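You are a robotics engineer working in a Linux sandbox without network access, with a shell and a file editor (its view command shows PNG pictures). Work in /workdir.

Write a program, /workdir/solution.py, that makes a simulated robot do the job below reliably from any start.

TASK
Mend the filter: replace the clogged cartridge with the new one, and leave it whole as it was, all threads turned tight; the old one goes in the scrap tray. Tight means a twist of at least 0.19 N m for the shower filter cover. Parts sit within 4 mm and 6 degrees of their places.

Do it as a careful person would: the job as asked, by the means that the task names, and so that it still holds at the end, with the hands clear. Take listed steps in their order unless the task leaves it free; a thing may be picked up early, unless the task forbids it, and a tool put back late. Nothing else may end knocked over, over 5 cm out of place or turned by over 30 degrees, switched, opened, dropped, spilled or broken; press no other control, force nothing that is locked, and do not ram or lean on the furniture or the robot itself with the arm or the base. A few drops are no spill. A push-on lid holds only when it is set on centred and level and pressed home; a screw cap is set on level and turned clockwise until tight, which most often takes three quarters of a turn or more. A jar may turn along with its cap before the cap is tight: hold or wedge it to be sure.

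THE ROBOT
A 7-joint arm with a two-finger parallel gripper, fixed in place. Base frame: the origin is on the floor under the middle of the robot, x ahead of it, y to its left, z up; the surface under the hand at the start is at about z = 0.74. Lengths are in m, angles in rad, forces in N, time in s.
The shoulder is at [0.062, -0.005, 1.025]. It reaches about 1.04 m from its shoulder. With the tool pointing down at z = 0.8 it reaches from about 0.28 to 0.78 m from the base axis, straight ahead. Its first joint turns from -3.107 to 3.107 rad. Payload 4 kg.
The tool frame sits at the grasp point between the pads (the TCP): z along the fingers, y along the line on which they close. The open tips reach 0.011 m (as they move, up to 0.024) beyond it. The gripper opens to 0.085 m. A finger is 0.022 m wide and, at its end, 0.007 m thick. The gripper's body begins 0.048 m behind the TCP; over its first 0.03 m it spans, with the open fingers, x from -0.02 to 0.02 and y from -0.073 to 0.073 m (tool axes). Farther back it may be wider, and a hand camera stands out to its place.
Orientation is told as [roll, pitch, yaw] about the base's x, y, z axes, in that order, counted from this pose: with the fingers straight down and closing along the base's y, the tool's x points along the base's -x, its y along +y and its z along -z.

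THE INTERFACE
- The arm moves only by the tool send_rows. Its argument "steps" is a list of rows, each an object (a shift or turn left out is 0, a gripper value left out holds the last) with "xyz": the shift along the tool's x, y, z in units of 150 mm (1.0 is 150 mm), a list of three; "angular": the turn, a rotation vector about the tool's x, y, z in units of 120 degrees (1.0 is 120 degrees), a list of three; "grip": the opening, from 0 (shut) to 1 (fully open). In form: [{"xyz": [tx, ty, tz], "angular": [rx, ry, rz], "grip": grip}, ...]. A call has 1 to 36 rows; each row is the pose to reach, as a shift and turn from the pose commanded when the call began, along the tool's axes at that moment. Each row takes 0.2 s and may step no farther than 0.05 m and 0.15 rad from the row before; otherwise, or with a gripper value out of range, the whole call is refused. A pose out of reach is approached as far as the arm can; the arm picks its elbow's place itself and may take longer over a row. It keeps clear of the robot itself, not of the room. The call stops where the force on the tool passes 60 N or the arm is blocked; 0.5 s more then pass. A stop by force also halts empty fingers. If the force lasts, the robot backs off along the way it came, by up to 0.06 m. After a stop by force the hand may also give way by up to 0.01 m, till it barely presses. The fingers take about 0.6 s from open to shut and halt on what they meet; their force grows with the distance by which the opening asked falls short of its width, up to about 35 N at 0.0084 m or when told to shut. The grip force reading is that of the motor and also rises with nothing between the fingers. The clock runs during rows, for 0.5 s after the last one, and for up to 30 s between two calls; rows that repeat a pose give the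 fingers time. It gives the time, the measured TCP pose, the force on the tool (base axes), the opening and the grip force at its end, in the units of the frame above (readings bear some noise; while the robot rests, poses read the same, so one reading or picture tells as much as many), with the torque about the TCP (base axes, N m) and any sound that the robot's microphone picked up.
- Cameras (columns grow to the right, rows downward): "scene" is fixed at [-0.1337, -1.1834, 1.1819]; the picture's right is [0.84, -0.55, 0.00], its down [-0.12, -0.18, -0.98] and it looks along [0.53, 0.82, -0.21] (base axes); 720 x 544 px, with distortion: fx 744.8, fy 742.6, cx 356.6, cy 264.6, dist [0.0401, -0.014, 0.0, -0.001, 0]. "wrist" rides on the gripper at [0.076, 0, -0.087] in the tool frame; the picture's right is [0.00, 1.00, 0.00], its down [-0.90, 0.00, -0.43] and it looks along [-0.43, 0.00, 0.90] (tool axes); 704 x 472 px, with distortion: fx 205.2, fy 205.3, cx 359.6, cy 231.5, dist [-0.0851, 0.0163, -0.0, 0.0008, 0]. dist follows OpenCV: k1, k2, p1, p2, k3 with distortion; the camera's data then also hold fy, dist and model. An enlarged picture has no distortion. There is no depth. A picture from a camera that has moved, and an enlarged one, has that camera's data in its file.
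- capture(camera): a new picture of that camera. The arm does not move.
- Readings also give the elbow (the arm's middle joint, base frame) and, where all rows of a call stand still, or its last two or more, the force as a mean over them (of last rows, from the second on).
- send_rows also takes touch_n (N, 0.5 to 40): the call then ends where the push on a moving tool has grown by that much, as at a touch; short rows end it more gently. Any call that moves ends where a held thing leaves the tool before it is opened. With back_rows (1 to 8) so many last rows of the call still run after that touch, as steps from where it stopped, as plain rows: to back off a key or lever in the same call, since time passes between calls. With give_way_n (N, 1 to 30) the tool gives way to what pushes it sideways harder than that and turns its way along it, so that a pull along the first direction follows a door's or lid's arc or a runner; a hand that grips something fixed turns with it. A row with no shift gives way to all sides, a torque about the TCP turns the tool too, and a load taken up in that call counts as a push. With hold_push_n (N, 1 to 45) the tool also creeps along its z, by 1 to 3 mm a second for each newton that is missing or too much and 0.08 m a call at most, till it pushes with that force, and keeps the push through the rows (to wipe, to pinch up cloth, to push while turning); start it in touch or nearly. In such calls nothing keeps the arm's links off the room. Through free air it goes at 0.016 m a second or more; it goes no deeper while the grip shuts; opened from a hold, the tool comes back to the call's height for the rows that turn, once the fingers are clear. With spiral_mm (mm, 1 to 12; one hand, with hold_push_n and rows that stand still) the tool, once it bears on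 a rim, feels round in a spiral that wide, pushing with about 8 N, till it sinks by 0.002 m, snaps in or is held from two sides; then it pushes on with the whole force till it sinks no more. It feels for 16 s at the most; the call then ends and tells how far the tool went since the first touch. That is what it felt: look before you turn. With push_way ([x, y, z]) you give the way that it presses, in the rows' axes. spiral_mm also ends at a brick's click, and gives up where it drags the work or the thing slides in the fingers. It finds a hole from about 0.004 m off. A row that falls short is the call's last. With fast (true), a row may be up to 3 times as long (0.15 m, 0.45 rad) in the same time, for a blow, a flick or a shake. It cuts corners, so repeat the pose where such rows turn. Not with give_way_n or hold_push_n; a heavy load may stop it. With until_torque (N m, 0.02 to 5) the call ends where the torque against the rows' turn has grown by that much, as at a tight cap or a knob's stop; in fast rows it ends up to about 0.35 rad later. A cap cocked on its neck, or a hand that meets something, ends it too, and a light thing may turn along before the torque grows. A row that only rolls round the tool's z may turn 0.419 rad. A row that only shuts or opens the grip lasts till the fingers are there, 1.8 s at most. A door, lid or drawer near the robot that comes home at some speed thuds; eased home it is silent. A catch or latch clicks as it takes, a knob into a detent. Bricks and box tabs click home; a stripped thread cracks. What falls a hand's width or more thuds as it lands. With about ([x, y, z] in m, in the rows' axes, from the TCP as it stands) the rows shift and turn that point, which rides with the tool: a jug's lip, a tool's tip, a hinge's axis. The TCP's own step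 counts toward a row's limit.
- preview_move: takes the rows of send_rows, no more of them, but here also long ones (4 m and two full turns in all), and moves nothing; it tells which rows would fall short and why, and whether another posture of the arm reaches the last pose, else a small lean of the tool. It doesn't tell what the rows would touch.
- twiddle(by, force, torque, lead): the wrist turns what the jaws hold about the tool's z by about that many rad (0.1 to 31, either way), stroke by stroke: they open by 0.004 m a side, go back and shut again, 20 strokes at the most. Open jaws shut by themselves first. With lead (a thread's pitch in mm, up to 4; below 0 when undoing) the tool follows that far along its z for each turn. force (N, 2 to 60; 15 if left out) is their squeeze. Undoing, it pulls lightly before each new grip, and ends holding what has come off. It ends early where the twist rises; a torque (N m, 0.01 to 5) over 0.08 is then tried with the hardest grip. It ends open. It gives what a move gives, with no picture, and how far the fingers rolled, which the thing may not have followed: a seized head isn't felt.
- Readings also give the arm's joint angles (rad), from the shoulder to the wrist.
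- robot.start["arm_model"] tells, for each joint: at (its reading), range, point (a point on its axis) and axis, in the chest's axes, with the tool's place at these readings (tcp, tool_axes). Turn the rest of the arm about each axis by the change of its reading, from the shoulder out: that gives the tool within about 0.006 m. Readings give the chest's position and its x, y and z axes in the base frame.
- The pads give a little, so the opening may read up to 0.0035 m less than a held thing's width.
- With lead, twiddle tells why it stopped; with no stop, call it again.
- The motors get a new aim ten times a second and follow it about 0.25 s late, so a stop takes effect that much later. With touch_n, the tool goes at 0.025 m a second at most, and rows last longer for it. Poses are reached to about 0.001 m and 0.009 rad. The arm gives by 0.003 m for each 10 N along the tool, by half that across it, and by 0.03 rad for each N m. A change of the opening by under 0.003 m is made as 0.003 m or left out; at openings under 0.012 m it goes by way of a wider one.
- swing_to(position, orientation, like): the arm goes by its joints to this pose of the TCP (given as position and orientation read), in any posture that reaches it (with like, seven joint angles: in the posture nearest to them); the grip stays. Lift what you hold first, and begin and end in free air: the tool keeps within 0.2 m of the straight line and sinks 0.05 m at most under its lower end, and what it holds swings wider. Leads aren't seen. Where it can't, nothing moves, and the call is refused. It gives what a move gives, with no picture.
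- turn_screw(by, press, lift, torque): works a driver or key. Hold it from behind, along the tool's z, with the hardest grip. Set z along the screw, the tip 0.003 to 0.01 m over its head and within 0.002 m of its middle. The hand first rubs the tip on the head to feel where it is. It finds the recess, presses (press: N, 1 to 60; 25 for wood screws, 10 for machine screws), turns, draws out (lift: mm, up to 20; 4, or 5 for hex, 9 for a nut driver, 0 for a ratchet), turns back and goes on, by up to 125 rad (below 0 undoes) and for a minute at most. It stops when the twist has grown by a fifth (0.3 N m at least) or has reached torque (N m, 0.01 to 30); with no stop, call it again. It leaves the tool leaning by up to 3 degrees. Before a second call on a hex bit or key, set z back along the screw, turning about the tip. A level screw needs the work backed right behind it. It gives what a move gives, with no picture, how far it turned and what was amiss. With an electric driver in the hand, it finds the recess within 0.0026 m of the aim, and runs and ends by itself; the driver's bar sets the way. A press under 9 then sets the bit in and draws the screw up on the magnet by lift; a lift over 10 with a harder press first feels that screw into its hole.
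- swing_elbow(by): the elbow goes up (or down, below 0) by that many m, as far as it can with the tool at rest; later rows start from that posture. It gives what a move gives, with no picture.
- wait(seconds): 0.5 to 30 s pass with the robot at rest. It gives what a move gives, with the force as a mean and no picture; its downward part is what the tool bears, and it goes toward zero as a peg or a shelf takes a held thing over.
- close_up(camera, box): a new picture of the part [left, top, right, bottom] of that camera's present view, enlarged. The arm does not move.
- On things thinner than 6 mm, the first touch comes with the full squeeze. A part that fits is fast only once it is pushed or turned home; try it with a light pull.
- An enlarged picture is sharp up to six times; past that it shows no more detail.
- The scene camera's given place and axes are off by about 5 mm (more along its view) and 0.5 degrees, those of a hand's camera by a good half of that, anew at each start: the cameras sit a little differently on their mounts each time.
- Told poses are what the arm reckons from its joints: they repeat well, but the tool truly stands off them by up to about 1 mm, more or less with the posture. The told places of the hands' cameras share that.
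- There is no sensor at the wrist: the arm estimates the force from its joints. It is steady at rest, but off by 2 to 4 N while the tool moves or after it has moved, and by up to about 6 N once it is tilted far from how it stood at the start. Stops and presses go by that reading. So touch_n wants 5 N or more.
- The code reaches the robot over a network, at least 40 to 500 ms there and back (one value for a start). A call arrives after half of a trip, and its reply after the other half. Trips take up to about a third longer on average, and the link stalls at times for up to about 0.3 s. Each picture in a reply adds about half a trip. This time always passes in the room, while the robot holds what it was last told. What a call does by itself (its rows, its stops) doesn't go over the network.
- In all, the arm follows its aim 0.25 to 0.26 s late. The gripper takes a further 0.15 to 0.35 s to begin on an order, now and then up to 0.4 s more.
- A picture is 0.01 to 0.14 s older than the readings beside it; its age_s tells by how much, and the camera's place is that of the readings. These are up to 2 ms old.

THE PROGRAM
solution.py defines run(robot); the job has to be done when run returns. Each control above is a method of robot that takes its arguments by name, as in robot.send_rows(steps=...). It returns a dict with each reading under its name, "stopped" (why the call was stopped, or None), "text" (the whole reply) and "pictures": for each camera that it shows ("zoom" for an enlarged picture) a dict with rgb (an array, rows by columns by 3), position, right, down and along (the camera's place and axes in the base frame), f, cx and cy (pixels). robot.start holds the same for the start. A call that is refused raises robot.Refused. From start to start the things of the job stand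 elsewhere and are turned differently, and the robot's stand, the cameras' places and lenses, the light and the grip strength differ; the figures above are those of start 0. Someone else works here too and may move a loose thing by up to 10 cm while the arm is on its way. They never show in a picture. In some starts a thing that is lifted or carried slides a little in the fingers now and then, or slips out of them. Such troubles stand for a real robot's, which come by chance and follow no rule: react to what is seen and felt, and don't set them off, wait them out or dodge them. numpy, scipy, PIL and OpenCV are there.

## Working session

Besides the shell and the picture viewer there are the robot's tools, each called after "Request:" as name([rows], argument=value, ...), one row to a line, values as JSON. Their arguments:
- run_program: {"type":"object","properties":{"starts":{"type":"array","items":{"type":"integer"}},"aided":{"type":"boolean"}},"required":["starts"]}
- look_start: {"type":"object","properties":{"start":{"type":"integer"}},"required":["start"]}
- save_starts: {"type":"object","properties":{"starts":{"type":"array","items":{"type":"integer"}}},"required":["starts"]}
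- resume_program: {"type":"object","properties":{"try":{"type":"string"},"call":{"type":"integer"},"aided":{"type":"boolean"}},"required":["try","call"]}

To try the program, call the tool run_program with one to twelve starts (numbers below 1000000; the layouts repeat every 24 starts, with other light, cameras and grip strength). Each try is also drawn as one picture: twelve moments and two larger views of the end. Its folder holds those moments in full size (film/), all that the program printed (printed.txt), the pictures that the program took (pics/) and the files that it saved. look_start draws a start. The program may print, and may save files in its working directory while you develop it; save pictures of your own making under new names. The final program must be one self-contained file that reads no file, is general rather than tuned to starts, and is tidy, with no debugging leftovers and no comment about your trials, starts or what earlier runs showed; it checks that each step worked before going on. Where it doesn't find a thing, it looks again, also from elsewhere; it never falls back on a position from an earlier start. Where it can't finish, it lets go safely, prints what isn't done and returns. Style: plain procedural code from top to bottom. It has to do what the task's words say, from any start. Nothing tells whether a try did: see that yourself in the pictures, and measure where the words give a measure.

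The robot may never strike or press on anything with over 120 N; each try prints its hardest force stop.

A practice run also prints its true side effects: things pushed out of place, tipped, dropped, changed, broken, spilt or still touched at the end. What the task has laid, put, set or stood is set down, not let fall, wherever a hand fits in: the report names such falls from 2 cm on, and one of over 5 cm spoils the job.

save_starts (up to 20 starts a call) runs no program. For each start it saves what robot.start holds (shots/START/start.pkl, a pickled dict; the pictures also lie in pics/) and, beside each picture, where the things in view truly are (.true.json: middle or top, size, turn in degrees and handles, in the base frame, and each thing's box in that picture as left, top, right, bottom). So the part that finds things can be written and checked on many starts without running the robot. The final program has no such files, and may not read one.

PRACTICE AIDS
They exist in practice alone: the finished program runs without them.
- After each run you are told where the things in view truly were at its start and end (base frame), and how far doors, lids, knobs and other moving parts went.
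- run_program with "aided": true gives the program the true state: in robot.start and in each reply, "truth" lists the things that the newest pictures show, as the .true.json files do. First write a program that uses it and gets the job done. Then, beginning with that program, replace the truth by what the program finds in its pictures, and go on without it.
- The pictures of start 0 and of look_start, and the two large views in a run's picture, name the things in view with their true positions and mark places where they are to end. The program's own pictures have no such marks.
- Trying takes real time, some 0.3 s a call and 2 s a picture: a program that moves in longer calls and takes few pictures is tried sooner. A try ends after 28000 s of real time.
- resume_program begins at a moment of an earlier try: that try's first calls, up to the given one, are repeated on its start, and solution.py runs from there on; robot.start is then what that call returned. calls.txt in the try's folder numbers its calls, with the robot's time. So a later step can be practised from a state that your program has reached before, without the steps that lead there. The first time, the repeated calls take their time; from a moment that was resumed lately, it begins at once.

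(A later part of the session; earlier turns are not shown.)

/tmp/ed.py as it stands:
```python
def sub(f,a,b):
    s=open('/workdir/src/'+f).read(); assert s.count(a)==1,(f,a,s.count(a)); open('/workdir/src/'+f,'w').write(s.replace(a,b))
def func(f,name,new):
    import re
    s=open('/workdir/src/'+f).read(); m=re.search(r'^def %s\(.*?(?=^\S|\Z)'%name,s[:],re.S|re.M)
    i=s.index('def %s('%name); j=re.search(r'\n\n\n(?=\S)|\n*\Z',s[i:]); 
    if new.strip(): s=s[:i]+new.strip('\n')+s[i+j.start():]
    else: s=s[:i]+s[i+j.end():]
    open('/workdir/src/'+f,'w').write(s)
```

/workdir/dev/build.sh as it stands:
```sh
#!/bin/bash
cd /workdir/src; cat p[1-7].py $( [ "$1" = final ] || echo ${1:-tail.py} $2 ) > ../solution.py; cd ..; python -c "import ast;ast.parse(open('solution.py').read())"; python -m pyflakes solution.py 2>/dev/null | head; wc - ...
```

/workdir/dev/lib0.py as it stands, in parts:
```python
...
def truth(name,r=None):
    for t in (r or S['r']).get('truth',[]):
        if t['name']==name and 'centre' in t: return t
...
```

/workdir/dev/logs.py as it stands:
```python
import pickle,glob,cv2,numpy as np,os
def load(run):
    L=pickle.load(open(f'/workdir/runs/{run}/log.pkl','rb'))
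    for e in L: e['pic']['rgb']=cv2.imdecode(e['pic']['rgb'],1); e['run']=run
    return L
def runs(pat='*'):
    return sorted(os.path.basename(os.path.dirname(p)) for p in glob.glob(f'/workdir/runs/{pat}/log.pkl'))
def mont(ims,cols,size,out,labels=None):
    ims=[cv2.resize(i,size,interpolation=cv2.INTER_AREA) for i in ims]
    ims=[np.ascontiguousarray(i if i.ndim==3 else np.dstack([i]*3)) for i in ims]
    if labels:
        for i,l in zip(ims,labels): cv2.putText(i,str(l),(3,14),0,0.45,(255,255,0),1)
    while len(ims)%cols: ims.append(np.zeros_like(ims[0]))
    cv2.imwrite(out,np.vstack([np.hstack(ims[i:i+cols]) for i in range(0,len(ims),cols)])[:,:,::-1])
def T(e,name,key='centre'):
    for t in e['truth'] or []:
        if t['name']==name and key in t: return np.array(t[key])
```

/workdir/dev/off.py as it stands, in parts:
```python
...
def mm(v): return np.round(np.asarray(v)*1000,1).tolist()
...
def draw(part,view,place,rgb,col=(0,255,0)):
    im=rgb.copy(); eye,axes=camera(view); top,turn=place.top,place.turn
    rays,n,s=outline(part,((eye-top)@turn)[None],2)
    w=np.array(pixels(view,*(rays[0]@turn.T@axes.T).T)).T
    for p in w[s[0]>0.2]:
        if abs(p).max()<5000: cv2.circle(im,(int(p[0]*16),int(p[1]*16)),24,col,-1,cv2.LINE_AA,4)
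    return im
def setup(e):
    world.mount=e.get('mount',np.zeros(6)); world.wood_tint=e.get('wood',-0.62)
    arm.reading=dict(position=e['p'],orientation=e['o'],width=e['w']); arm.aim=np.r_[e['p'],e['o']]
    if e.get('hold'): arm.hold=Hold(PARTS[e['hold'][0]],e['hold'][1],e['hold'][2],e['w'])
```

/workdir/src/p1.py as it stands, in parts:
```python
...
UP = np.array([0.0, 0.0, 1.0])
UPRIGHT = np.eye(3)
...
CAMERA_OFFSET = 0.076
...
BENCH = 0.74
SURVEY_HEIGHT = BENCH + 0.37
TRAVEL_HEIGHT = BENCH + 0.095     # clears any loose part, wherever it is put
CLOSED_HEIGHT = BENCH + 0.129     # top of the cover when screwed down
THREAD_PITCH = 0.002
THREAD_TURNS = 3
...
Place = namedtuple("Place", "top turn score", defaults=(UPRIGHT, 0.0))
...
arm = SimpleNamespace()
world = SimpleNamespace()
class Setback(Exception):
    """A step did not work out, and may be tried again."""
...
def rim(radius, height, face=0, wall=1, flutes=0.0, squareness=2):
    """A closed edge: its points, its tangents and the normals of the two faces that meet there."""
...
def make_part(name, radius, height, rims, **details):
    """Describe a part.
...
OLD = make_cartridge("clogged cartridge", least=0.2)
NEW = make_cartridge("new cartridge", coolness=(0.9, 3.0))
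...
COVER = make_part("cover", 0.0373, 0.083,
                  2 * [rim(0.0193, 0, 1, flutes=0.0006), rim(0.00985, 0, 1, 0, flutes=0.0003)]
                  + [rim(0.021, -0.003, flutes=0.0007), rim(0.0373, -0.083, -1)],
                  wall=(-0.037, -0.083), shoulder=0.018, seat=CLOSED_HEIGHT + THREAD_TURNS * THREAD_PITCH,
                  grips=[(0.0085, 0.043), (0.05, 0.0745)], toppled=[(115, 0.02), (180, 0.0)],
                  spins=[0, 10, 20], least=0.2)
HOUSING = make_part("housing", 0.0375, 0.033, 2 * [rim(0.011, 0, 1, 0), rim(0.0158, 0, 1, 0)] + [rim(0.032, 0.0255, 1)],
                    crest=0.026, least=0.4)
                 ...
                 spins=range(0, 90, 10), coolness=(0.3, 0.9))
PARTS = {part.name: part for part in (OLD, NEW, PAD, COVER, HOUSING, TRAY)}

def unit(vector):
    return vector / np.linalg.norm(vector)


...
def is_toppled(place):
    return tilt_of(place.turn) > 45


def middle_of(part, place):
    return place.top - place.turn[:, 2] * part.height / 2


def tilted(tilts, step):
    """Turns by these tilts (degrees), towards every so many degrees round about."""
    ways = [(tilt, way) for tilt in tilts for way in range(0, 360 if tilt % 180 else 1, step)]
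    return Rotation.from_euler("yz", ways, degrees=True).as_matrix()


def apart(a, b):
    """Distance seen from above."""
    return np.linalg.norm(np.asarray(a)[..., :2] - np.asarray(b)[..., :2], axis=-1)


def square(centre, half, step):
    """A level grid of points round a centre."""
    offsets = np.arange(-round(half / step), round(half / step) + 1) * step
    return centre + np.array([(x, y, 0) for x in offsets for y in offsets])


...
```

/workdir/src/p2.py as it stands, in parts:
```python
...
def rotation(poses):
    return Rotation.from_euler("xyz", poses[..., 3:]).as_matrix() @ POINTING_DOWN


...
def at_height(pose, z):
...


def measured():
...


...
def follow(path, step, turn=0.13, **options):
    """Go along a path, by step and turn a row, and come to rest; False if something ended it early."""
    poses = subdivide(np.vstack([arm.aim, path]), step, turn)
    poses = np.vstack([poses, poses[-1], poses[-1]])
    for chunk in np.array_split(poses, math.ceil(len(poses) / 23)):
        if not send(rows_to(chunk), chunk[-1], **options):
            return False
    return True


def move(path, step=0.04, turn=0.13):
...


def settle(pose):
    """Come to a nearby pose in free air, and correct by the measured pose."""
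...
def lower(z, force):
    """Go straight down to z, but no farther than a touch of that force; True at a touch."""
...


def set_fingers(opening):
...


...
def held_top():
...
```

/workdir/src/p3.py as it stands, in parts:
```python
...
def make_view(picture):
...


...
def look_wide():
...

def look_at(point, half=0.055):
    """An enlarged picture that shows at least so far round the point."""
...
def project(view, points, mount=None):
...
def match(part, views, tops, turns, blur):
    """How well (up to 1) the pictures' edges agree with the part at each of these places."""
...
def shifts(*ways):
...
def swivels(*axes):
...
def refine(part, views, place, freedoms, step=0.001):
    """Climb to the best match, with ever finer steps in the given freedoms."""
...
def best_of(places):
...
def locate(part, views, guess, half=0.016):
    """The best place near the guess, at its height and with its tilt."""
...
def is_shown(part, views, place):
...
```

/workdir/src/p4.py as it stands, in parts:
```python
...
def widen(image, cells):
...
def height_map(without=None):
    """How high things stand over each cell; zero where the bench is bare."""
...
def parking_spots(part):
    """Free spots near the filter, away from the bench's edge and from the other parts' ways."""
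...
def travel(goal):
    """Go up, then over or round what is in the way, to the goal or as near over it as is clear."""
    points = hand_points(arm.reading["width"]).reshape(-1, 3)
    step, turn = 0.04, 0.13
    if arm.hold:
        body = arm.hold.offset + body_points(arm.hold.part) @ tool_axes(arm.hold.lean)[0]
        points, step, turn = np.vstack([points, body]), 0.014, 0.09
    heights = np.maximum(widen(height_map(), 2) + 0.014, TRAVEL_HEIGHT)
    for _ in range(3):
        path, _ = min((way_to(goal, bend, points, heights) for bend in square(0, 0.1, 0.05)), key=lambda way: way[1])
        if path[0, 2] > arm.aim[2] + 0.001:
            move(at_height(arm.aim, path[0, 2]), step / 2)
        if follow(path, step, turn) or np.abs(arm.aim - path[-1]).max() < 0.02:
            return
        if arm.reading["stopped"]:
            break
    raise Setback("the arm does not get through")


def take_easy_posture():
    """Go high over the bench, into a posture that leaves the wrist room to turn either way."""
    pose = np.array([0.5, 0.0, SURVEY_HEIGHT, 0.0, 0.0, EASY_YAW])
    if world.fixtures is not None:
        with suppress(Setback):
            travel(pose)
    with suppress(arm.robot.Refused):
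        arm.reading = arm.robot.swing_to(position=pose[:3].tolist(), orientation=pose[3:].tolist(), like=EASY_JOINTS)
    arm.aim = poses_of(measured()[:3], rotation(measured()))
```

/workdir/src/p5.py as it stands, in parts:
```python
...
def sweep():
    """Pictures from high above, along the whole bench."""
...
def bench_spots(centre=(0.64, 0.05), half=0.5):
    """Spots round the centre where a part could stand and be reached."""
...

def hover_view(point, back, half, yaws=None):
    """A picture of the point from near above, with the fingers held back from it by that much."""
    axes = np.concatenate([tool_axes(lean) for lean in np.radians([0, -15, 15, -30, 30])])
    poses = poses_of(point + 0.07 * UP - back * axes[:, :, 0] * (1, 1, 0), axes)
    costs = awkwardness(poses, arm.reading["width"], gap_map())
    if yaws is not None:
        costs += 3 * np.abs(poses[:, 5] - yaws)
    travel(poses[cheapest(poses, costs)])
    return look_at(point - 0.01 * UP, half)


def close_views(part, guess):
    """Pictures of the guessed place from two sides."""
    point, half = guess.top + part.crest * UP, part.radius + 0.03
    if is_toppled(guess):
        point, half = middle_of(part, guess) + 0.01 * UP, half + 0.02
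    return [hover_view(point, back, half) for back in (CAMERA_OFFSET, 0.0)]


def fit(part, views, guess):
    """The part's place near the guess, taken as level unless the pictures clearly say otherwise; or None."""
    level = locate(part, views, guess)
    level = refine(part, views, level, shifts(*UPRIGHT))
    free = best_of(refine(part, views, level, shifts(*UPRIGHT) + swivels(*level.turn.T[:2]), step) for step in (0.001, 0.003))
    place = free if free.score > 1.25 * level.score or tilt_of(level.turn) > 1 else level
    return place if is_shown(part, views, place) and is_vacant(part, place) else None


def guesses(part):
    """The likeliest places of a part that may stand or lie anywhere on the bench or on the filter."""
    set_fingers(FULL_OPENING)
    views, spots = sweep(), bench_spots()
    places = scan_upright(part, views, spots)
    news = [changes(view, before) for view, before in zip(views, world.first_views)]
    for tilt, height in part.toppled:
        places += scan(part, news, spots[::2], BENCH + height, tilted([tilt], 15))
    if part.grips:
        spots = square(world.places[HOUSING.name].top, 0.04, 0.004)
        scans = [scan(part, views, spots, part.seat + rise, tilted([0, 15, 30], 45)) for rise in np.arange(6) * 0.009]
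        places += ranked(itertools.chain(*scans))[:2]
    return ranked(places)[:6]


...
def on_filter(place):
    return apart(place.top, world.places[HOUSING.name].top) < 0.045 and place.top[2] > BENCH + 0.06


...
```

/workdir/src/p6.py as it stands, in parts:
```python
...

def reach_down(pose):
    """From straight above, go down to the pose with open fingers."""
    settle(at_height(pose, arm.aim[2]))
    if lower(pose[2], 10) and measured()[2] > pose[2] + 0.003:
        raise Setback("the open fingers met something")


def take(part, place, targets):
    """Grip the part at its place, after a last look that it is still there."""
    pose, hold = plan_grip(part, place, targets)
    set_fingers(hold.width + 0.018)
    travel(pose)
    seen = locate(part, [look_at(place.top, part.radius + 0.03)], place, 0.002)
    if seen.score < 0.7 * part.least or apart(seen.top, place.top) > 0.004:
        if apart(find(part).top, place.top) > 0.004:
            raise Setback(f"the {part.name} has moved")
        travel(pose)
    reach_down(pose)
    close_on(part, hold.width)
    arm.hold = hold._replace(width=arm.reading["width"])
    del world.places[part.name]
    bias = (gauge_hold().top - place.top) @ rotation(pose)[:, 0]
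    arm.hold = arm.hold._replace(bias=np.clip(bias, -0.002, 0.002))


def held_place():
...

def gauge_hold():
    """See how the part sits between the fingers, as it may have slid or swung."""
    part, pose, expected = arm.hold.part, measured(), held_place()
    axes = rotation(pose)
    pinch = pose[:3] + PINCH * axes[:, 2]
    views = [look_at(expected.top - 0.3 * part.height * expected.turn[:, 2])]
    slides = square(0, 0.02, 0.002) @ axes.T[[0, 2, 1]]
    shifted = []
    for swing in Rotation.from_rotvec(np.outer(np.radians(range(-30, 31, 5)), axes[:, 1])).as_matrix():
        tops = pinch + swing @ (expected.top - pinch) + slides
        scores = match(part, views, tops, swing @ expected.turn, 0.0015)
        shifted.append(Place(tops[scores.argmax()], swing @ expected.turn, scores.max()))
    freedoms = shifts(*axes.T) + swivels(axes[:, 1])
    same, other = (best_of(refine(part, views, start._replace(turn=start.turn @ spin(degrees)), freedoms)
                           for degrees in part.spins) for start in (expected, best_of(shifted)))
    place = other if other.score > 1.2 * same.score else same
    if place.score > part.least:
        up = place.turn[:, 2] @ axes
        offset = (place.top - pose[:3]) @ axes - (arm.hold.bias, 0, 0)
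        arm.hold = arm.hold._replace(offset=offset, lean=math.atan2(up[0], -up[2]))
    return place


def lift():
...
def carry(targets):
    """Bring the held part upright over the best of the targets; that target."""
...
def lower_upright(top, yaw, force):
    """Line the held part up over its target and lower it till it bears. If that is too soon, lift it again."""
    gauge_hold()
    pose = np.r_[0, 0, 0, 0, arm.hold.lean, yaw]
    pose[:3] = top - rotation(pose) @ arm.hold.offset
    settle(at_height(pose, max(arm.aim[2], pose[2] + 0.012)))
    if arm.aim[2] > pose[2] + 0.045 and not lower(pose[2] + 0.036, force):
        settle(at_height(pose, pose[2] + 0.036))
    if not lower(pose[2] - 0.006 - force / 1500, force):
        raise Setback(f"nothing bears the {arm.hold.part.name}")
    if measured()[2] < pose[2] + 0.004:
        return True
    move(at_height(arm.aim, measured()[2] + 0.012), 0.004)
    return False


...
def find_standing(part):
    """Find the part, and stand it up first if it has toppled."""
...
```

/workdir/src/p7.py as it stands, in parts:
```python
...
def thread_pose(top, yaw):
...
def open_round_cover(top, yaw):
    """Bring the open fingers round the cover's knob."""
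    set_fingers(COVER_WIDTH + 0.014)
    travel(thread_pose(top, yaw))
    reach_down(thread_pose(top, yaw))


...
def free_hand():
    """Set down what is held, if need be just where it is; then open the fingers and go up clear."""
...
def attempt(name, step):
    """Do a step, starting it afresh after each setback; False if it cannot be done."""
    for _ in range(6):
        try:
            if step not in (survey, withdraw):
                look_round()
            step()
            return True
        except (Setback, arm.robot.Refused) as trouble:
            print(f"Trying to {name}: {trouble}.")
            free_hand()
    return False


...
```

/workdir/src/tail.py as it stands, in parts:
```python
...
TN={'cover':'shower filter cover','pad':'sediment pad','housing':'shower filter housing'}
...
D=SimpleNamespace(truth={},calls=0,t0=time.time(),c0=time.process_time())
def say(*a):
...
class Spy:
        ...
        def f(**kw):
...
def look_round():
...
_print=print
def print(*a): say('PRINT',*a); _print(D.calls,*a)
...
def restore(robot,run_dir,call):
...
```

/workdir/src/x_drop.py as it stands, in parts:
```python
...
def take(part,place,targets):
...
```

View /workdir/runs/033_start83/film.png

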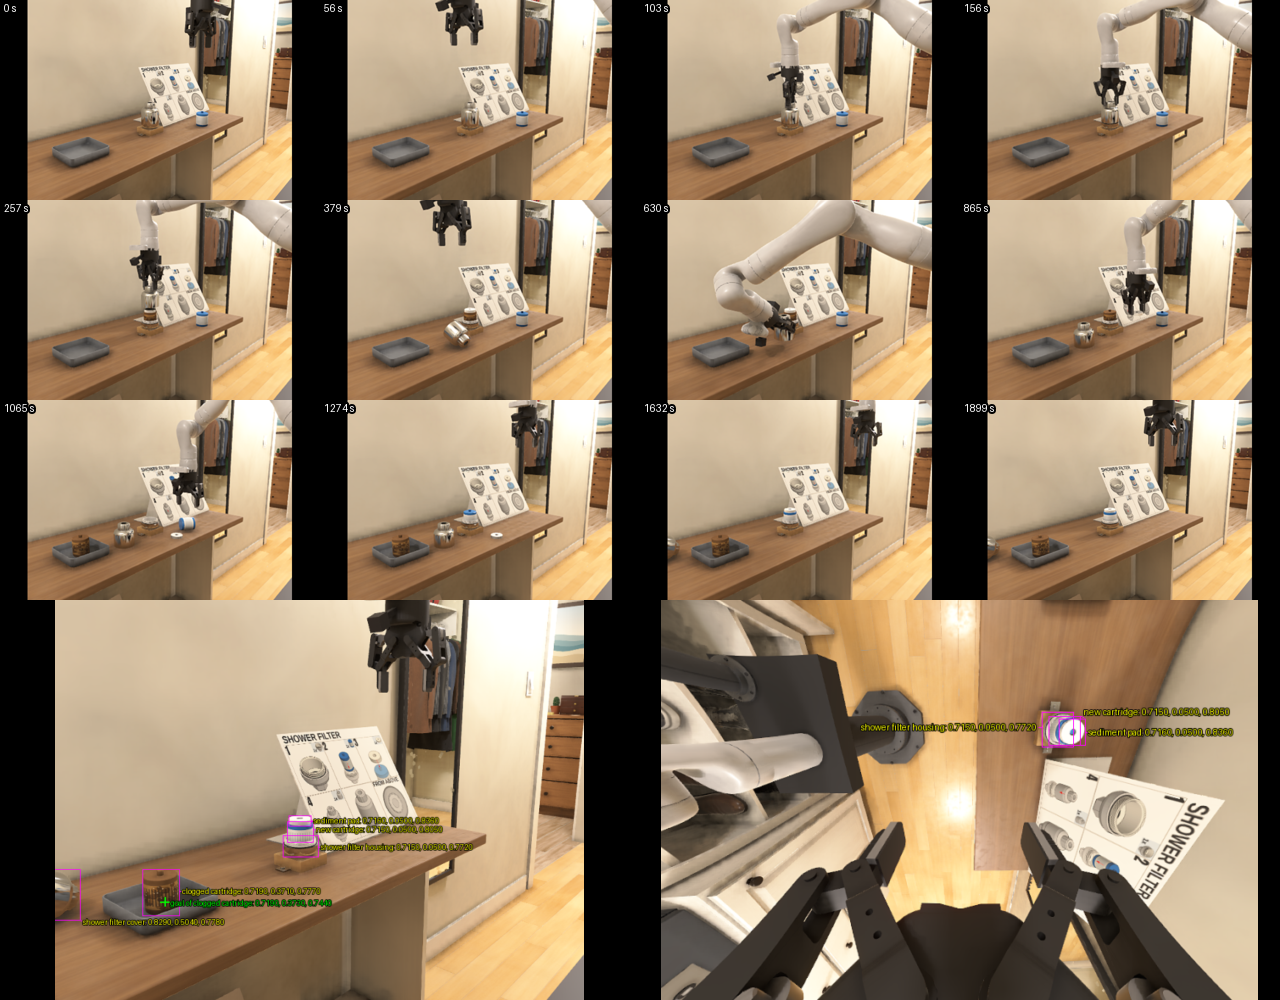

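```bash
cd /workdir; cat > /tmp/e4.py <<'E'
exec(open('/tmp/ed.py').read())
sub('p1.py','''TRAVEL_HEIGHT = BENCH + 0.095     # clears any loose part, wherever it is put
''','''TRAVEL_HEIGHT = BENCH + 0.095     # clears any loose part, wherever it is put
CARRY_HEIGHT = BENCH + 0.04       # clears the tray, and keeps a fall short
''')
sub('p1.py','''PARTS = {''','''SPIGOT = make_part("spigot", 0.005, 0.0, [rim(0.005, 0.008, 1), rim(0.005, 0.0)], wall=(0.008, 0.0), least=0.25)
PARTS = {''')
sub('p2.py','''math.ceil(len(poses) / 23)''','''math.ceil(len(poses) / min(36, 3 // turn))''')
sub('p4.py','''    step, turn = 0.04, 0.13
''','''    step, turn, floor = 0.04, 0.13, TRAVEL_HEIGHT
''')
sub('p4.py','''        points, step, turn = np.vstack([points, body]), 0.014, 0.09
    heights = np.maximum(widen(height_map(), 2) + 0.014, TRAVEL_HEIGHT)''','''        points, step, turn, floor = np.vstack([points, body]), 0.014, 0.08, CARRY_HEIGHT
    heights = np.maximum(widen(height_map(), 2) + 0.014, floor)''')
sub('p4.py','''        with suppress(Setback):
            travel(pose)
''','''        follow(at_height(arm.aim, max(arm.aim[2], BENCH + 0.25)), 0.02)
        with suppress(Setback):
            travel(pose)
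''')
sub('p5.py','''def hover_view(point, back, half, yaws=None):''','''def hover_view(point, back, half, yaw=None):''')
sub('p5.py','''    if yaws is not None:
        costs += 3 * np.abs(poses[:, 5] - yaws)''','''    if yaw is not None:
        costs += 4 * np.abs((poses[:, 5] - yaw + np.pi) % (2 * np.pi) - np.pi)''')
func('p5.py','close_views','''
def close_views(part, guess):
    """Pictures of the guessed place from above and aslant; or from either end, if the part has toppled."""
    if is_toppled(guess):
        heading = math.atan2(guess.turn[1, 2], guess.turn[0, 2])
        return [hover_view(middle_of(part, guess), 0.0, part.radius + 0.045, heading + way) for way in (0, np.pi)]
    return [hover_view(guess.top + part.crest * UP, back, part.radius + 0.03) for back in (CAMERA_OFFSET, 0.0)]


def right_way_round(part, views, place):
    """A lying cartridge looks the same from either end, but for its spigot."""
    def evidence(end):
        tops = end.top + 0.0007 * np.array(list(itertools.product(range(-2, 3), repeat=3)))
        return sum(match(SPIGOT, [view], tops, end.turn, 0.0005).max() - SPIGOT.least
                   for view in views if (view.eye - end.top) @ end.turn[:, 2] > 0)

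    return max(place, Place(place.top - part.height * place.turn[:, 2], place.turn * (1, -1, -1), place.score), key=evidence)
''')
sub('p5.py','''    return place if is_shown(part, views, place) and is_vacant''','''    if part in (OLD, NEW) and is_toppled(place):
        place = right_way_round(part, views, place)
    return place if is_shown(part, views, place) and is_vacant''')
sub('p5.py','''    views, spots = sweep(), bench_spots()
    places = scan_upright''','''    views, spots, centre = sweep(), bench_spots(), world.places[HOUSING.name].top
    spots = spots[(apart(spots, centre) < 0.035) == (part is HOUSING)]
    places = scan_upright''')
sub('p5.py','''square(world.places[HOUSING.name].top, 0.04, 0.004)''','''square(centre, 0.04, 0.004)''')
sub('p5.py','''place.top[2] > BENCH + 0.06''','''place.top[2] > BENCH + 0.04''')
func('p6.py','reach_down','''
def reach_down(pose):
    """Bring the open fingers down to the pose, for the last stretch in their own plane."""
    side = rotation(pose)[:, 1]
    entry = pose + np.r_[0.045 * unit(UP - side[2] * side), 0, 0, 0]
    travel(entry)
    settle(at_height(entry, arm.aim[2]))
    if not follow([entry, pose], 0.004, touch_n=10) and measured()[2] > pose[2] + 0.003:
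        raise Setback("the open fingers met something")
''')
sub('p6.py','''            raise Setback(f"the {part.name} has moved")
        travel(pose)
''','''            raise Setback(f"the {part.name} has moved")
''')
sub('p7.py','''    travel(thread_pose(top, yaw))
    reach_down''','''    reach_down''')
sub('p6.py','''def gauge_hold():
    """See how the part sits between the fingers, as it may have slid or swung."""
    part, pose, expected = arm.hold.part, measured(), held_place()
''','''def held_from_side():
    return abs(arm.hold.lean) > math.radians(40)


def gauge_hold():
    """See how the part sits between the fingers, as it may have slid or swung. It takes a view of its top."""
    part, pose, expected = arm.hold.part, measured(), held_place()
    if held_from_side():
        return expected
''')
sub('p6.py','''    if not lower(pose[2] - 0.006 - force / 1500, force):
        raise Setback(f"nothing bears the {arm.hold.part.name}")
    if measured()[2] < pose[2] + 0.004:''','''    doubt = 0.02 if held_from_side() else 0.004
    if not lower(pose[2] - doubt - 0.002 - force / 1500, force):
        raise Setback(f"nothing bears the {arm.hold.part.name}")
    if measured()[2] < pose[2] + doubt:''')
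sub('p7.py','''    for _ in range(6):
        try:''','''    for _ in range(10):
        try:''')
E
python /tmp/e4.py; grep -n "==" runs/033_start84/trace.txt; cat > dev/h7.py <<'E'
exec(open('/workdir/dev/off.py').read())
for run in runs('033*'):
  L=load(run)
  for a,e in zip(L,L[1:]):
    if e['tag']-a['tag']!=3 or e['p'][2]>1.05 or a['p'][2]>1.05 or e['hold'] or a['hold']: continue
    for part in (OLD,NEW):
        t=[x for x in e['truth'] if x['name']==part.name and 'centre' in x]
        if not t or t[0]['tilt']<60: continue
        setup(e); c=np.array(t[0]['centre']); views=[make_view(x['pic']) for x in (a,e)]
        if np.abs(project(views[1],c)-(350,250)).max()>120: continue
        ps=[]
        for turn in tilted([90],10): ps.append(locate(part,views,Place(c+0.0255*turn[:,2],turn),0.002))
        p=refine(part,views,best_of(ps),shifts(*UPRIGHT)+swivels(UP))
        out=[]
        for end in (p,Place(p.top - part.height * p.turn[:, 2], p.turn * (1, -1, -1))):
            tops = end.top + 0.0007 * np.array(list(itertools.product(range(-2, 3), repeat=3)))
            out.append(['%.2f(%.0f)'%(match(SPIGOT, [v], tops, end.turn, 0.0005).max(),math.degrees(math.asin(unit(v.eye-end.top)@end.turn[:,2]))) for v in views])
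        print(run,e['tag'],part.name,'sc %.2f'%p.score,'err',mm(p.top-0.0255*p.turn[:,2]-c),out)
E
python dev/h7.py
```

```text
1:  0    0.0 == find the parts real 0 cpu 0
4: 22   50.1 == unscrew the cover real 79 cpu 25
7: 93  238.9 == set the cover aside real 285 cpu 31
22:146  359.5 == set the pad aside real 446 cpu 92
35:197  455.4 == put the clogged cartridge in the tray real 535 cpu 104
48:251  538.2 == fit the new cartridge real 605 cpu 114
85:403  828.7 == fit the pad real 879 cpu 200
102:464  930.1 == set the cover on real 953 cpu 211
126:561 1101.3 == screw the cover tight real 1113 cpu 275
131:640 1296.9 == move the hand clear real 1304 cpu 279
033_start83 596 new cartridge sc 0.52 err [0.6, -1.3, -1.1] [['0.28(-9)', '0.03(-26)'], ['0.02(-10)', '0.00(10)']]
033_start83 599 new cartridge sc 0.52 err [0.7, -1.3, -1.1] [['0.01(-26)', '0.27(-9)'], ['0.00(10)', '0.01(-9)']]
033_start83 602 new cartridge sc 0.50 err [0.1, -0.9, -0.9] [['0.27(-9)', '0.02(-27)'], ['0.00(-9)', '-0.00(10)']]
033_start87 285 clogged cartridge sc 0.32 err [-0.7, 0.4, -1.0] [['0.06(-10)', '0.12(-31)'], ['-0.00(-9)', '0.08(15)']]
033_start87 320 clogged cartridge sc 0.25 err [0.6, 0.2, -3.3] [['0.15(-9)', '0.26(-2)'], ['0.07(-10)', '0.12(-15)']]
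```

```bash
cd /workdir; cat > dev/h8.py <<'E'
exec(open('/workdir/dev/off.py').read())
ims=[]
for run,tags,part in (('033_start87',(285,289,293,296,324,330,333),OLD),('033_start83',(599,602,606,607,608,609,610,611,612,613,614,615),NEW)):
  for e in load(run):
    if e['tag'] not in tags: continue
    t=[x for x in e['truth'] if x['name']==part.name and 'centre' in x]
    setup(e); c=np.array(t[0]['centre']); v=make_view(e['pic'])
    p=refine(part,[v],best_of(locate(part,[v],Place(c+0.0255*turn[:,2],turn),0.002) for turn in tilted([90],10)),shifts(*UPRIGHT[:2])+swivels(UP))
    out=[]
    for end in (p,Place(p.top - part.height * p.turn[:, 2], p.turn * (1, -1, -1))):
        tops = end.top + 0.0007 * np.array(list(itertools.product(range(-2, 3), repeat=3)))
        ang=math.degrees(math.asin(unit(v.eye-end.top)@end.turn[:,2]))
        s=match(SPIGOT, [v], tops, end.turn, 0.0005); out.append('%.2f(%.0f)'%(s.max(),ang))
        if ang>0: ims.append(draw(SPIGOT,v,end._replace(top=tops[s.argmax()]),e['pic']['rgb']))
    print(run,e['tag'],part.name,'sc %.2f'%p.score,out)
mont(ims,4,(440,314),'/tmp/m.png')
E
python dev/h8.py
cat > src/x_fall.py <<'E'
def MAIN(robot):
    restore(robot,'033_start84',146)
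    for part,h,tilt in [(COVER,0.04,0),(COVER,0.04,3),(COVER,0.04,-6),(COVER,0.025,6),(COVER,0.025,-12),(COVER,0.04,10),(NEW,0.04,0),(NEW,0.04,5),(NEW,0.04,-10),(NEW,0.025,10),(COVER,0.06,0),(COVER,0.06,3),(COVER,0.09,0),(NEW,0.09,3)]:
        for _ in range(4):
            try:
                place=find_standing(part); take(part,place,parking_spots(part)); lift(); top=carry(parking_spots(part))
                move(at_height(arm.aim,arm.aim[2]+h-0.04)+np.r_[0,0,0.04*abs(math.radians(tilt)),0,math.radians(tilt),0],0.01)
                b=held_top(); w=arm.hold.width; arm.hold=None; world.places[part.name]=Place(top); set_fingers(w+0.018); travel(arm.aim); arm.robot.wait(seconds=2); look_wide()
                t=D.truth[TN.get(part.name,part.name)]; _print('FALL',part.name,h,tilt,'->',t['tilt'],mm(np.array(t['centre'])-b)[:2]); say('FALL',part.name,h,tilt,'->',t['tilt'],mm(np.array(t['centre'])-b)[:2])
                break
            except Setback as e:
                print(e); free_hand(); look_round()
E
dev/build.sh tail.py x_fall.py
```

```text
033_start87 285 clogged cartridge sc 0.28 ['0.13(-31)', '0.07(14)']
033_start87 289 clogged cartridge sc 0.35 ['0.25(-29)', '0.03(13)']
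033_start87 293 clogged cartridge sc 0.28 ['0.19(-45)', '0.10(22)']
033_start87 296 clogged cartridge sc 0.27 ['0.22(-45)', '0.12(23)']
033_start87 324 clogged cartridge sc 0.22 ['0.12(19)', '0.20(-35)']
033_start87 330 clogged cartridge sc 0.29 ['0.45(32)', '0.21(-53)']
033_start87 333 clogged cartridge sc 0.34 ['0.44(33)', '0.24(-53)']
033_start83 599 new cartridge sc 0.49 ['0.27(-9)', '0.00(-10)']
033_start83 602 new cartridge sc 0.46 ['0.05(-27)', '-0.00(10)']
033_start83 606 new cartridge sc 0.42 ['0.51(1)', '0.16(-17)']
033_start83 612 new cartridge sc 0.47 ['0.60(3)', '0.01(-28)']
033_start83 615 new cartridge sc 0.44 ['0.61(2)', '0.01(-28)']
1397 solution.py
```

View /tmp/m.png

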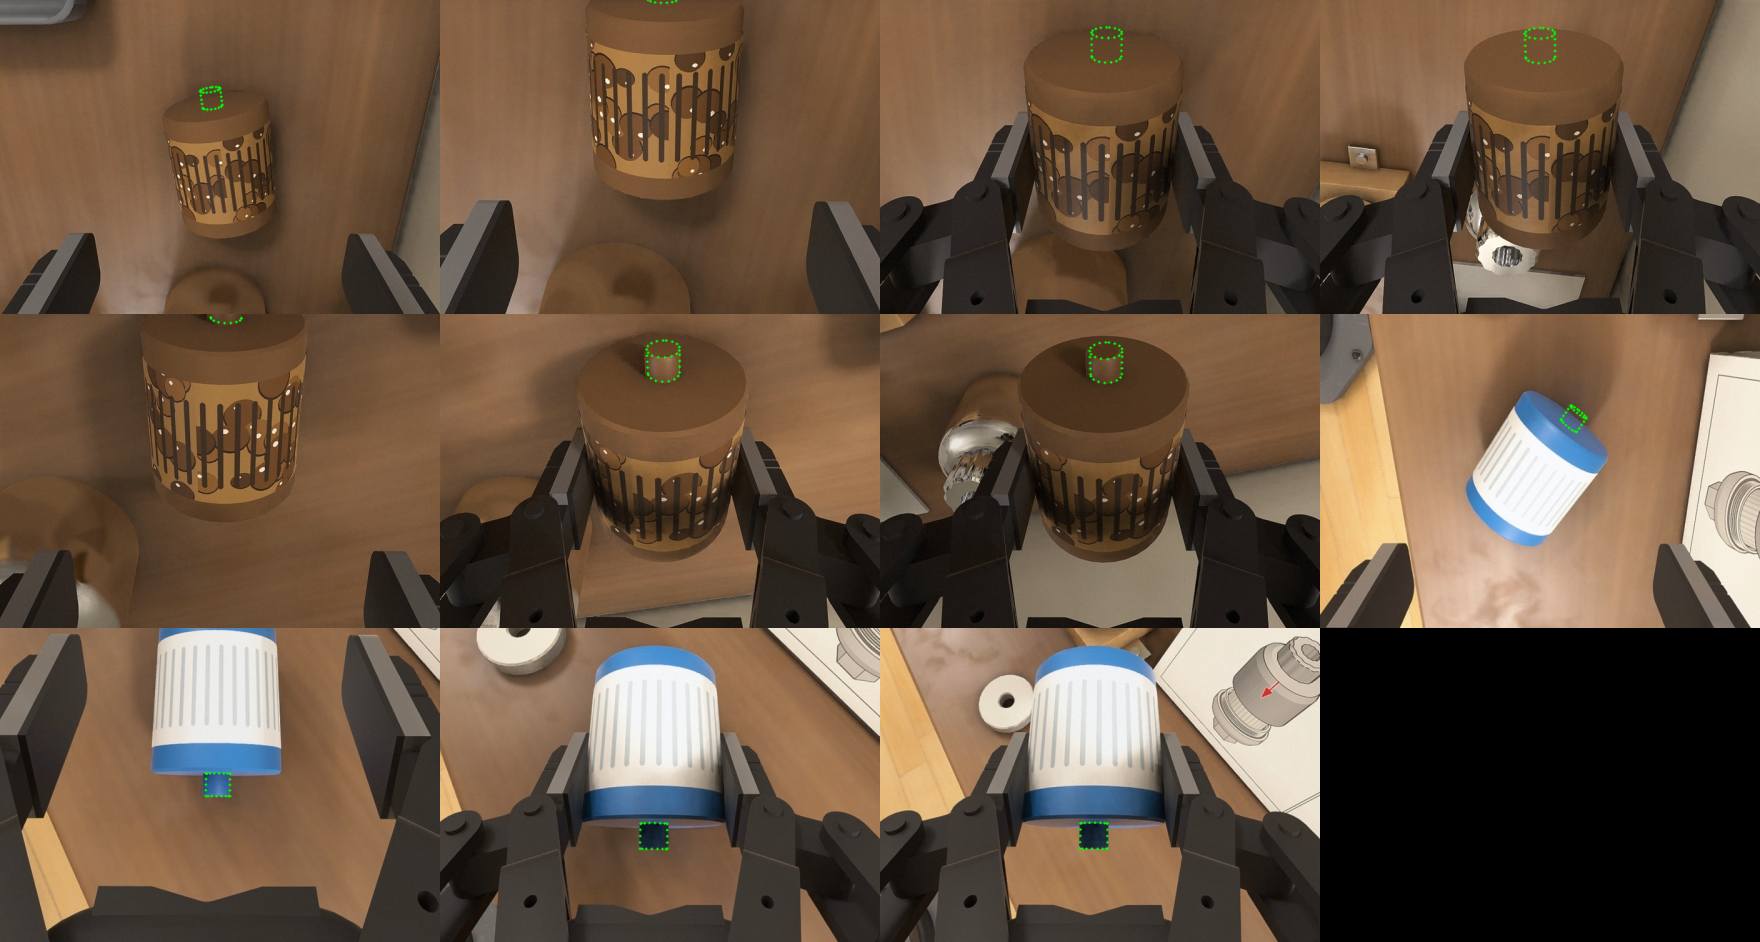

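```bash
cd /workdir; cat > /tmp/e5.py <<'E'
exec(open('/tmp/ed.py').read())
sub('p1.py','wall=(0.008, 0.0), least=0.25)','wall=(0.008, 0.0), least=0.2)')
sub('p6.py','''    seen = locate(part, [look_at(place.top, part.radius + 0.03)], place, 0.002)''','''    focus = middle_of(part, place) if is_toppled(place) else place.top
    seen = locate(part, [look_at(focus, part.radius + 0.03)], place, 0.002)''')
E
python /tmp/e5.py; dev/build.sh tail.py x_fall.py; sed -n 145,148p runs/033_start84/calls.txt | cut -c1-150
```

```text
1398 solution.py
145 359.5 s send_rows
146 359.8 s close_up
147 363.8 s send_rows
148 364.1 s close_up
```

Request:
resume_program(try="033_start84", call=146, aided=true)

```text
start 84: the program ran to its end; ended at 4126 s after 1848 calls; force stops 0; side effects: none; picture: runs/034_start84/film.png
truly, at the start (base frame, m): new cartridge middle [0.505, -0.02, 0.773], turned 129.0 degrees; shower filter cover middle [0.615, 0.0, 0.827], turned -90.0 degrees; scrap tray top [0.62, 0.32, 0.744], turned -90.0 degrees; scrap tray middle [0.62, 0.32, 0.755], turned -90.0 degrees
truly, at the end (base frame, m): new cartridge middle [0.718, 0.114, 0.773], turned -157.0 degrees; sediment pad middle [0.615, 0.0, 0.836], turned -87.0 degrees; shower filter cover middle [0.707, -0.081, 0.781], turned 29.0 degrees; clogged cartridge middle [0.615, 0.0, 0.805], turned -87.0 degrees; scrap tray top [0.63, 0.336, 0.744], turned -85.0 degrees; shower filter housing middle [0.615, 0.0, 0.772], turned -87.0 degrees; scrap tray middle [0.63, 0.336, 0.755], turned -85.0 degrees; leaflet middle [0.694, -0.282, 0.873], turned -85.0 degrees
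FALL cover 0.04 0 -> 0 [9.5, 7.8]
FALL cover 0.04 3 -> 116 [-77.6, 124.7]
272 the arm does not get through
419 the arm does not get through
FALL cover 0.04 -6 -> 122 [-12.6, -185.3]
534 the open fingers met something
577 the cover has moved
639 the fingers did not close on the cover
682 the open fingers met something
727 the fingers did not close on the cover
810 the fingers did not close on the cover
848 the open fingers met something
900 the open fingers met something
936 the open fingers met something
987 the fingers did not close on the cover
1036 the open fingers met something
1084 the fingers did not close on the cover
FALL new cartridge 0.04 0 -> 0 [-9.7, 16.1]
1137 the new cartridge slipped out of the fingers
FALL new cartridge 0.04 5 -> 0 [-0.4, 17.4]
FALL new cartridge 0.04 -10 -> 0 [-1.4, -28.1]
FALL new cartridge 0.025 10 -> 0 [2.1, 20.6]
1275 the fingers did not close on the cover
1323 the fingers did not close on the cover
1413 the cover has moved
1467 the cover has moved
1515 the fingers did not close on the cover
1564 the open fingers met something
1626 the cover has moved
1661 the open fingers met something
1757 the open fingers met something
1820 the cover has moved
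1869 the open fingers met something
1961 the cover has moved
FALL new cartridge 0.09 3 -> 0 [-2.5, 25.0]
1994 4122.9 end real 4816 cpu 1844
```

```bash
cd /workdir; grep -E "FALL|guess|PRINT|fit |grip |carried|touch|out of reach|blocked" runs/034_start84/trace.txt | awk '$1<860' | sed -E 's/clogged cartridge/OLD/g; s/new cartridge/NEW/g; s/ +/ /g; s/out of reach, approached as far as the arm can: row [0-9]+//' | awk '/guess/{if(p==$1)next; p=$1} {print}' | cut -c1-190
```

```text
153 365.7 fit cover [715.6, 98.6, 822.8] tilt 0.0 sc 0.52 err [-0.4, -0.4, -1.3] true tilt 0
154 365.7 grip cover [715.6, 98.6, 827.2] [-0.0, 0.0, -90.0] lean 0
168 389.9 carried [719.9, 105.0, 823.0] [720.2, 104.3, 867.1] [0.0, -0.0, -90.0]
173 394.1 FALL cover 0.04 0 -> 0 [9.5, 7.8]
179 402.1 fit cover [729.0, 112.3, 821.7] tilt 0.0 sc 0.42 err [-0.0, -0.7, -2.3] true tilt 0
180 402.1 grip cover [729.0, 112.3, 826.2] [-0.0, 0.0, -90.0] lean 0
193 426.5 carried [719.9, 105.0, 823.0] [720.4, 104.5, 866.5] [0.0, -1.0, -90.0]
198 430.7 FALL cover 0.04 3 -> 116 [-77.6, 124.7]
204 438.8 fit None
213 453.2 guess cover [673.2, 250.9, 760.0] tilt 115.1 sc 0.40 err [-1.2, 1.1, -0.2] true tilt 116
220 495.1 fit cover [672.6, 250.7, 759.6] tilt 116.6 sc 0.42 err [-0.8, 0.1, 0.5] true tilt 116
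221 495.1 grip cover [637.1, 223.8, 794.7] [-13.0, -2.0, -153.0] lean 115
234 526.3 send_rows {'touch_n': 8} [0.727, 0.1028, 0.7945] [0.0, 0.0, -0.26] F [0.5, -0.9, 0.4] T [0.19, 0.23, 0.11] w 0.0736 ["stopped in row 16: '"]
246 547.9 guess cover [679.0, 113.2, 760.0] tilt 115.2 sc 0.32 err [-0.7, -0.1, -0.1] true tilt 116
253 591.2 fit cover [678.8, 112.9, 761.6] tilt 115.0 sc 0.30 err [-0.8, -0.2, 1.4] true tilt 116
254 591.2 grip cover [711.7, 105.5, 787.9] [30.0, 62.0, -176.0] lean -50
270 631.0 send_rows {} [0.6173, 0.1246, 0.8418] [0.244, 0.04, -1.995] F [1.2, 1.1, -1.2] T [-0.17, 0.38, -0.1] w 0.0748 [' (row 2: joint 7 at its end (1 is at the shoulder); short by 0.005 m
271 632.2 send_rows {} [0.6167, 0.1237, 0.8427] [0.246, 0.04, -1.995] F [0.8, 0.8, -0.7] T [-0.19, 0.29, -0.11] w 0.0748 [' (row 1: joint 7 at its end (1 is at the shoulder); short by 0.003 
272 633.2 send_rows {} [0.617, 0.1223, 0.8422] [0.246, 0.04, -1.995] F [0.9, 1.3, -0.6] T [-0.2, 0.29, 0.03] w 0.0748 [' (row 1: joint 7 at its end (1 is at the shoulder); short by 0.003 m a
272 634.3 PRINT the arm does not get through
351 654.4 send_rows {'touch_n': 8} [0.6169, 0.1218, 0.8038] [0.244, 0.04, -1.995] F [0.5, 0.4, -0.7] T [-0.08, 0.12, 0.02] w 0.0748 ["stopped in row 12: '"]
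353 667.2 send_rows {} [0.6166, 0.1206, 0.8491] [0.248, 0.042, -2.004] F [1.6, 1.2, -0.9] T [-0.28, 0.34, 0.09] w 0.0852 [' (row 3: joint 7 at its end (1 is at the shoulder); short by 0.014 
355 669.7 send_rows {} [0.6173, 0.1185, 0.8571] [0.248, 0.04, -2.012] F [-0.2, 1.5, -1.1] T [-0.21, 0.13, -0.01] w 0.0852 [' (row 1: joint 7 at its end (1 is at the shoulder); short by 0.009
356 670.7 send_rows {} [0.6163, 0.1189, 0.8652] [0.246, 0.042, -2.013] F [1.0, 1.4, -1.7] T [-0.25, 0.2, -0.03] w 0.0852 [' (row 1: joint 7 at its end (1 is at the shoulder); short by 0.005 
370 705.1 guess cover [580.0, 56.8, 760.0] tilt 114.3 sc 0.37 err [-1.5, 0.3, -0.7] true tilt 116
377 747.5 fit cover [582.0, 57.0, 759.6] tilt 116.7 sc 0.38 err [0.0, -0.0, 0.5] true tilt 116
378 747.5 grip cover [618.4, 89.5, 794.4] [-0.0, -18.0, -138.0] lean -135
393 780.5 send_rows {'touch_n': 8} [0.5535, 0.1356, 0.7918] [0.002, -0.349, -3.135] F [0.0, -0.6, 0.8] T [0.04, 0.04, 0.04] w 0.0736 ["stopped in row 17: '"]
405 803.0 guess cover [496.9, 135.0, 760.0] tilt 115.2 sc 0.36 err [-1.1, 0.9, -0.1] true tilt 116
412 845.6 fit cover [497.0, 134.4, 761.1] tilt 115.0 sc 0.29 err [-0.9, 0.8, 0.9] true tilt 116
413 845.6 grip cover [530.5, 133.9, 787.7] [0.0, 65.0, -181.0] lean -50
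417 855.3 send_rows {} [0.5309, 0.1337, 0.8648] [-0.007, 0.989, -2.765] F [0.0, -0.4, -1.9] T [-0.23, 0.14, 0.05] w 0.0852 [' (row 13: joint 4 at its end (1 is at the shoulder); short by 0.0
418 859.5 send_rows {} [0.5322, 0.134, 0.8646] [-0.007, 0.989, -2.773] F [-0.7, 0.0, -2.4] T [-0.31, 0.2, 0.05] w 0.0852 [' (row 1: joint 4 at its end (1 is at the shoulder); short by 0.001 
419 860.5 send_rows {} [0.5333, 0.1344, 0.8646] [-0.007, 0.989, -2.791] F [-0.7, -0.2, -1.6] T [-0.27, 0.17, 0.08] w 0.0852 [' (row 1: joint 4 at its end (1 is at the shoulder); short by 0.0
419 861.5 PRINT the arm does not get through
436 896.6 guess cover [496.6, 134.9, 760.0] tilt 114.9 sc 0.36 err [-1.3, 0.8, -0.3] true tilt 116
443 940.5 fit cover [498.9, 134.2, 759.9] tilt 116.3 sc 0.34 err [0.5, 0.7, 0.5] true tilt 116
444 940.5 grip cover [532.3, 133.7, 788.3] [0.0, 61.0, -181.0] lean -55
459 984.6 carried [539.9, 135.0, 823.0] [534.5, 144.2, 820.5] [0.0, -55.0, -60.0]
463 988.9 send_rows {'touch_n': 8} [0.5339, 0.1437, 0.7824] [-0.005, -0.97, -1.044] F [-0.1, 0.0, -0.9] T [-0.06, 0.1, -0.1] w 0.0736 ["stopped in row 12: '"]
463 992.1 touch True excess [-0.8, -0.1, 2.0]
472 1003.4 fit cover [538.7, 134.4, 822.0] tilt 0.6 sc 0.41 err [-0.2, -1.0, -1.9] true tilt 0
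473 1003.4 grip cover [538.7, 134.5, 826.5] [0.0, -1.0, -91.0] lean 0
488 1032.9 carried [719.9, 105.0, 823.0] [720.0, 104.9, 868.1] [0.0, -1.0, -90.0]
493 1037.4 FALL cover 0.04 -6 -> 122 [-12.6, -185.3]
499 1045.3 fit None
508 1059.6 guess cover [613.0, -18.4, 884.0] tilt 30.3 sc 0.21 err [-94.6, 83.8, 66.8] true tilt 122
514 1095.7 fit None
521 1109.6 fit cover [596.0, 266.3, 749.2] tilt 104.6 sc 0.23 err [-112.6, 387.9, -21.2] true tilt 122
528 1109.6 grip cover [594.1, 314.7, 774.8] [-0.0, 0.0, -268.0] lean 105
534 1121.0 send_rows {'touch_n': 10} [0.5945, 0.3144, 0.7812] [-0.002, 0.011, 1.609] F [-0.5, -1.4, 2.2] T [0.09, 0.09, -0.04] w 0.0852 ["stopped in row 22: '"]
534 1126.3 PRINT the open fingers met something
552 1161.3 guess cover [589.9, 269.8, 760.0] tilt 114.8 sc 0.21 err [-119.4, 388.8, -3.4] true tilt 122
559 1204.7 fit cover [599.4, 267.1, 747.8] tilt 108.5 sc 0.24 err [-111.0, 387.8, -19.8] true tilt 122
563 1204.7 grip cover [598.5, 315.1, 776.3] [14.0, 1.0, -260.0] lean 110
577 1230.1 fit cover [603.0, 265.4, 743.7] tilt 106.0 sc 0.25 err [-108.8, 386.5, -25.8] true tilt 122
577 1230.1 PRINT the cover has moved
595 1265.8 guess cover [612.2, -18.2, 875.0] tilt 30.0 sc 0.20 err [-95.2, 83.9, 57.6] true tilt 122
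601 1301.9 fit None
607 1308.4 fit None
625 1323.2 fit cover [684.1, 329.4, 754.4] tilt 78.3 sc 0.25 err [18.0, 414.9, -35.1] true tilt 122
629 1323.2 grip cover [727.7, 334.2, 756.2] [0.0, 23.0, -174.0] lean -55
639 1348.7 PRINT the fingers did not close on the cover
656 1381.5 guess cover [614.1, -18.2, 884.0] tilt 30.0 sc 0.21 err [-94.2, 83.8, 66.6] true tilt 122
662 1417.7 fit None
669 1431.2 fit cover [599.3, 267.3, 749.9] tilt 99.1 sc 0.25 err [-111.6, 389.6, -24.5] true tilt 122
673 1431.2 grip cover [595.3, 310.2, 769.1] [0.0, -29.0, -265.0] lean 70
682 1449.4 send_rows {'touch_n': 10} [0.5961, 0.3102, 0.7848] [0.002, -0.506, 1.665] F [1.0, -1.9, 1.1] T [-0.12, 0.45, 0.02] w 0.0852 ["stopped in row 9: '"]
682 1452.1 PRINT the open fingers met something
700 1486.8 guess cover [613.5, -18.5, 884.0] tilt 30.6 sc 0.21 err [-94.5, 83.8, 66.8] true tilt 122
706 1523.0 fit None
713 1536.9 fit cover [597.7, 266.9, 750.7] tilt 106.8 sc 0.23 err [-111.6, 388.0, -18.1] true tilt 122
717 1536.9 grip cover [598.2, 314.6, 777.8] [14.0, -2.0, -263.0] lean 105
727 1559.6 PRINT the fingers did not close on the cover
729 1561.2 send_rows {} [0.5978, 0.3141, 0.9737] [0.248, -0.038, 1.698] F [1.3, -0.4, -1.0] T [0.06, 0.27, -0.03] w 0.0607 [' (row 11: joint 6 at its end (1 is at the shoulder); short by 0.0
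745 1594.2 guess cover [614.1, -18.5, 884.0] tilt 30.0 sc 0.20 err [-94.0, 83.4, 66.6] true tilt 122
751 1630.4 fit None
757 1637.6 fit None
775 1652.6 fit cover [685.4, 316.4, 755.3] tilt 75.4 sc 0.23 err [18.8, 401.3, -36.2] true tilt 122
779 1652.6 grip cover [729.0, 320.6, 754.9] [0.0, 20.0, -175.0] lean -55
804 1675.5 fit cover [685.4, 318.9, 756.3] tilt 76.4 sc 0.25 err [19.0, 404.3, -34.7] true tilt 122
810 1693.2 PRINT the fingers did not close on the cover
827 1726.3 guess cover [594.1, 273.2, 760.0] tilt 115.4 sc 0.21 err [-115.0, 392.1, -3.0] true tilt 122
834 1769.7 fit cover [600.2, 268.1, 749.7] tilt 101.3 sc 0.26 err [-111.5, 390.0, -23.1] true tilt 122
839 1769.7 grip cover [595.3, 310.1, 770.6] [0.0, -31.0, -263.0] lean 70
848 1787.9 send_rows {'touch_n': 10} [0.5951, 0.3106, 0.7848] [0.005, -0.553, 1.684] F [-1.6, -1.5, 1.5] T [-0.07, 0.17, -0.08] w 0.0852 ["stopped in row 10: '"]
848 1790.6 PRINT the open fingers met something
```

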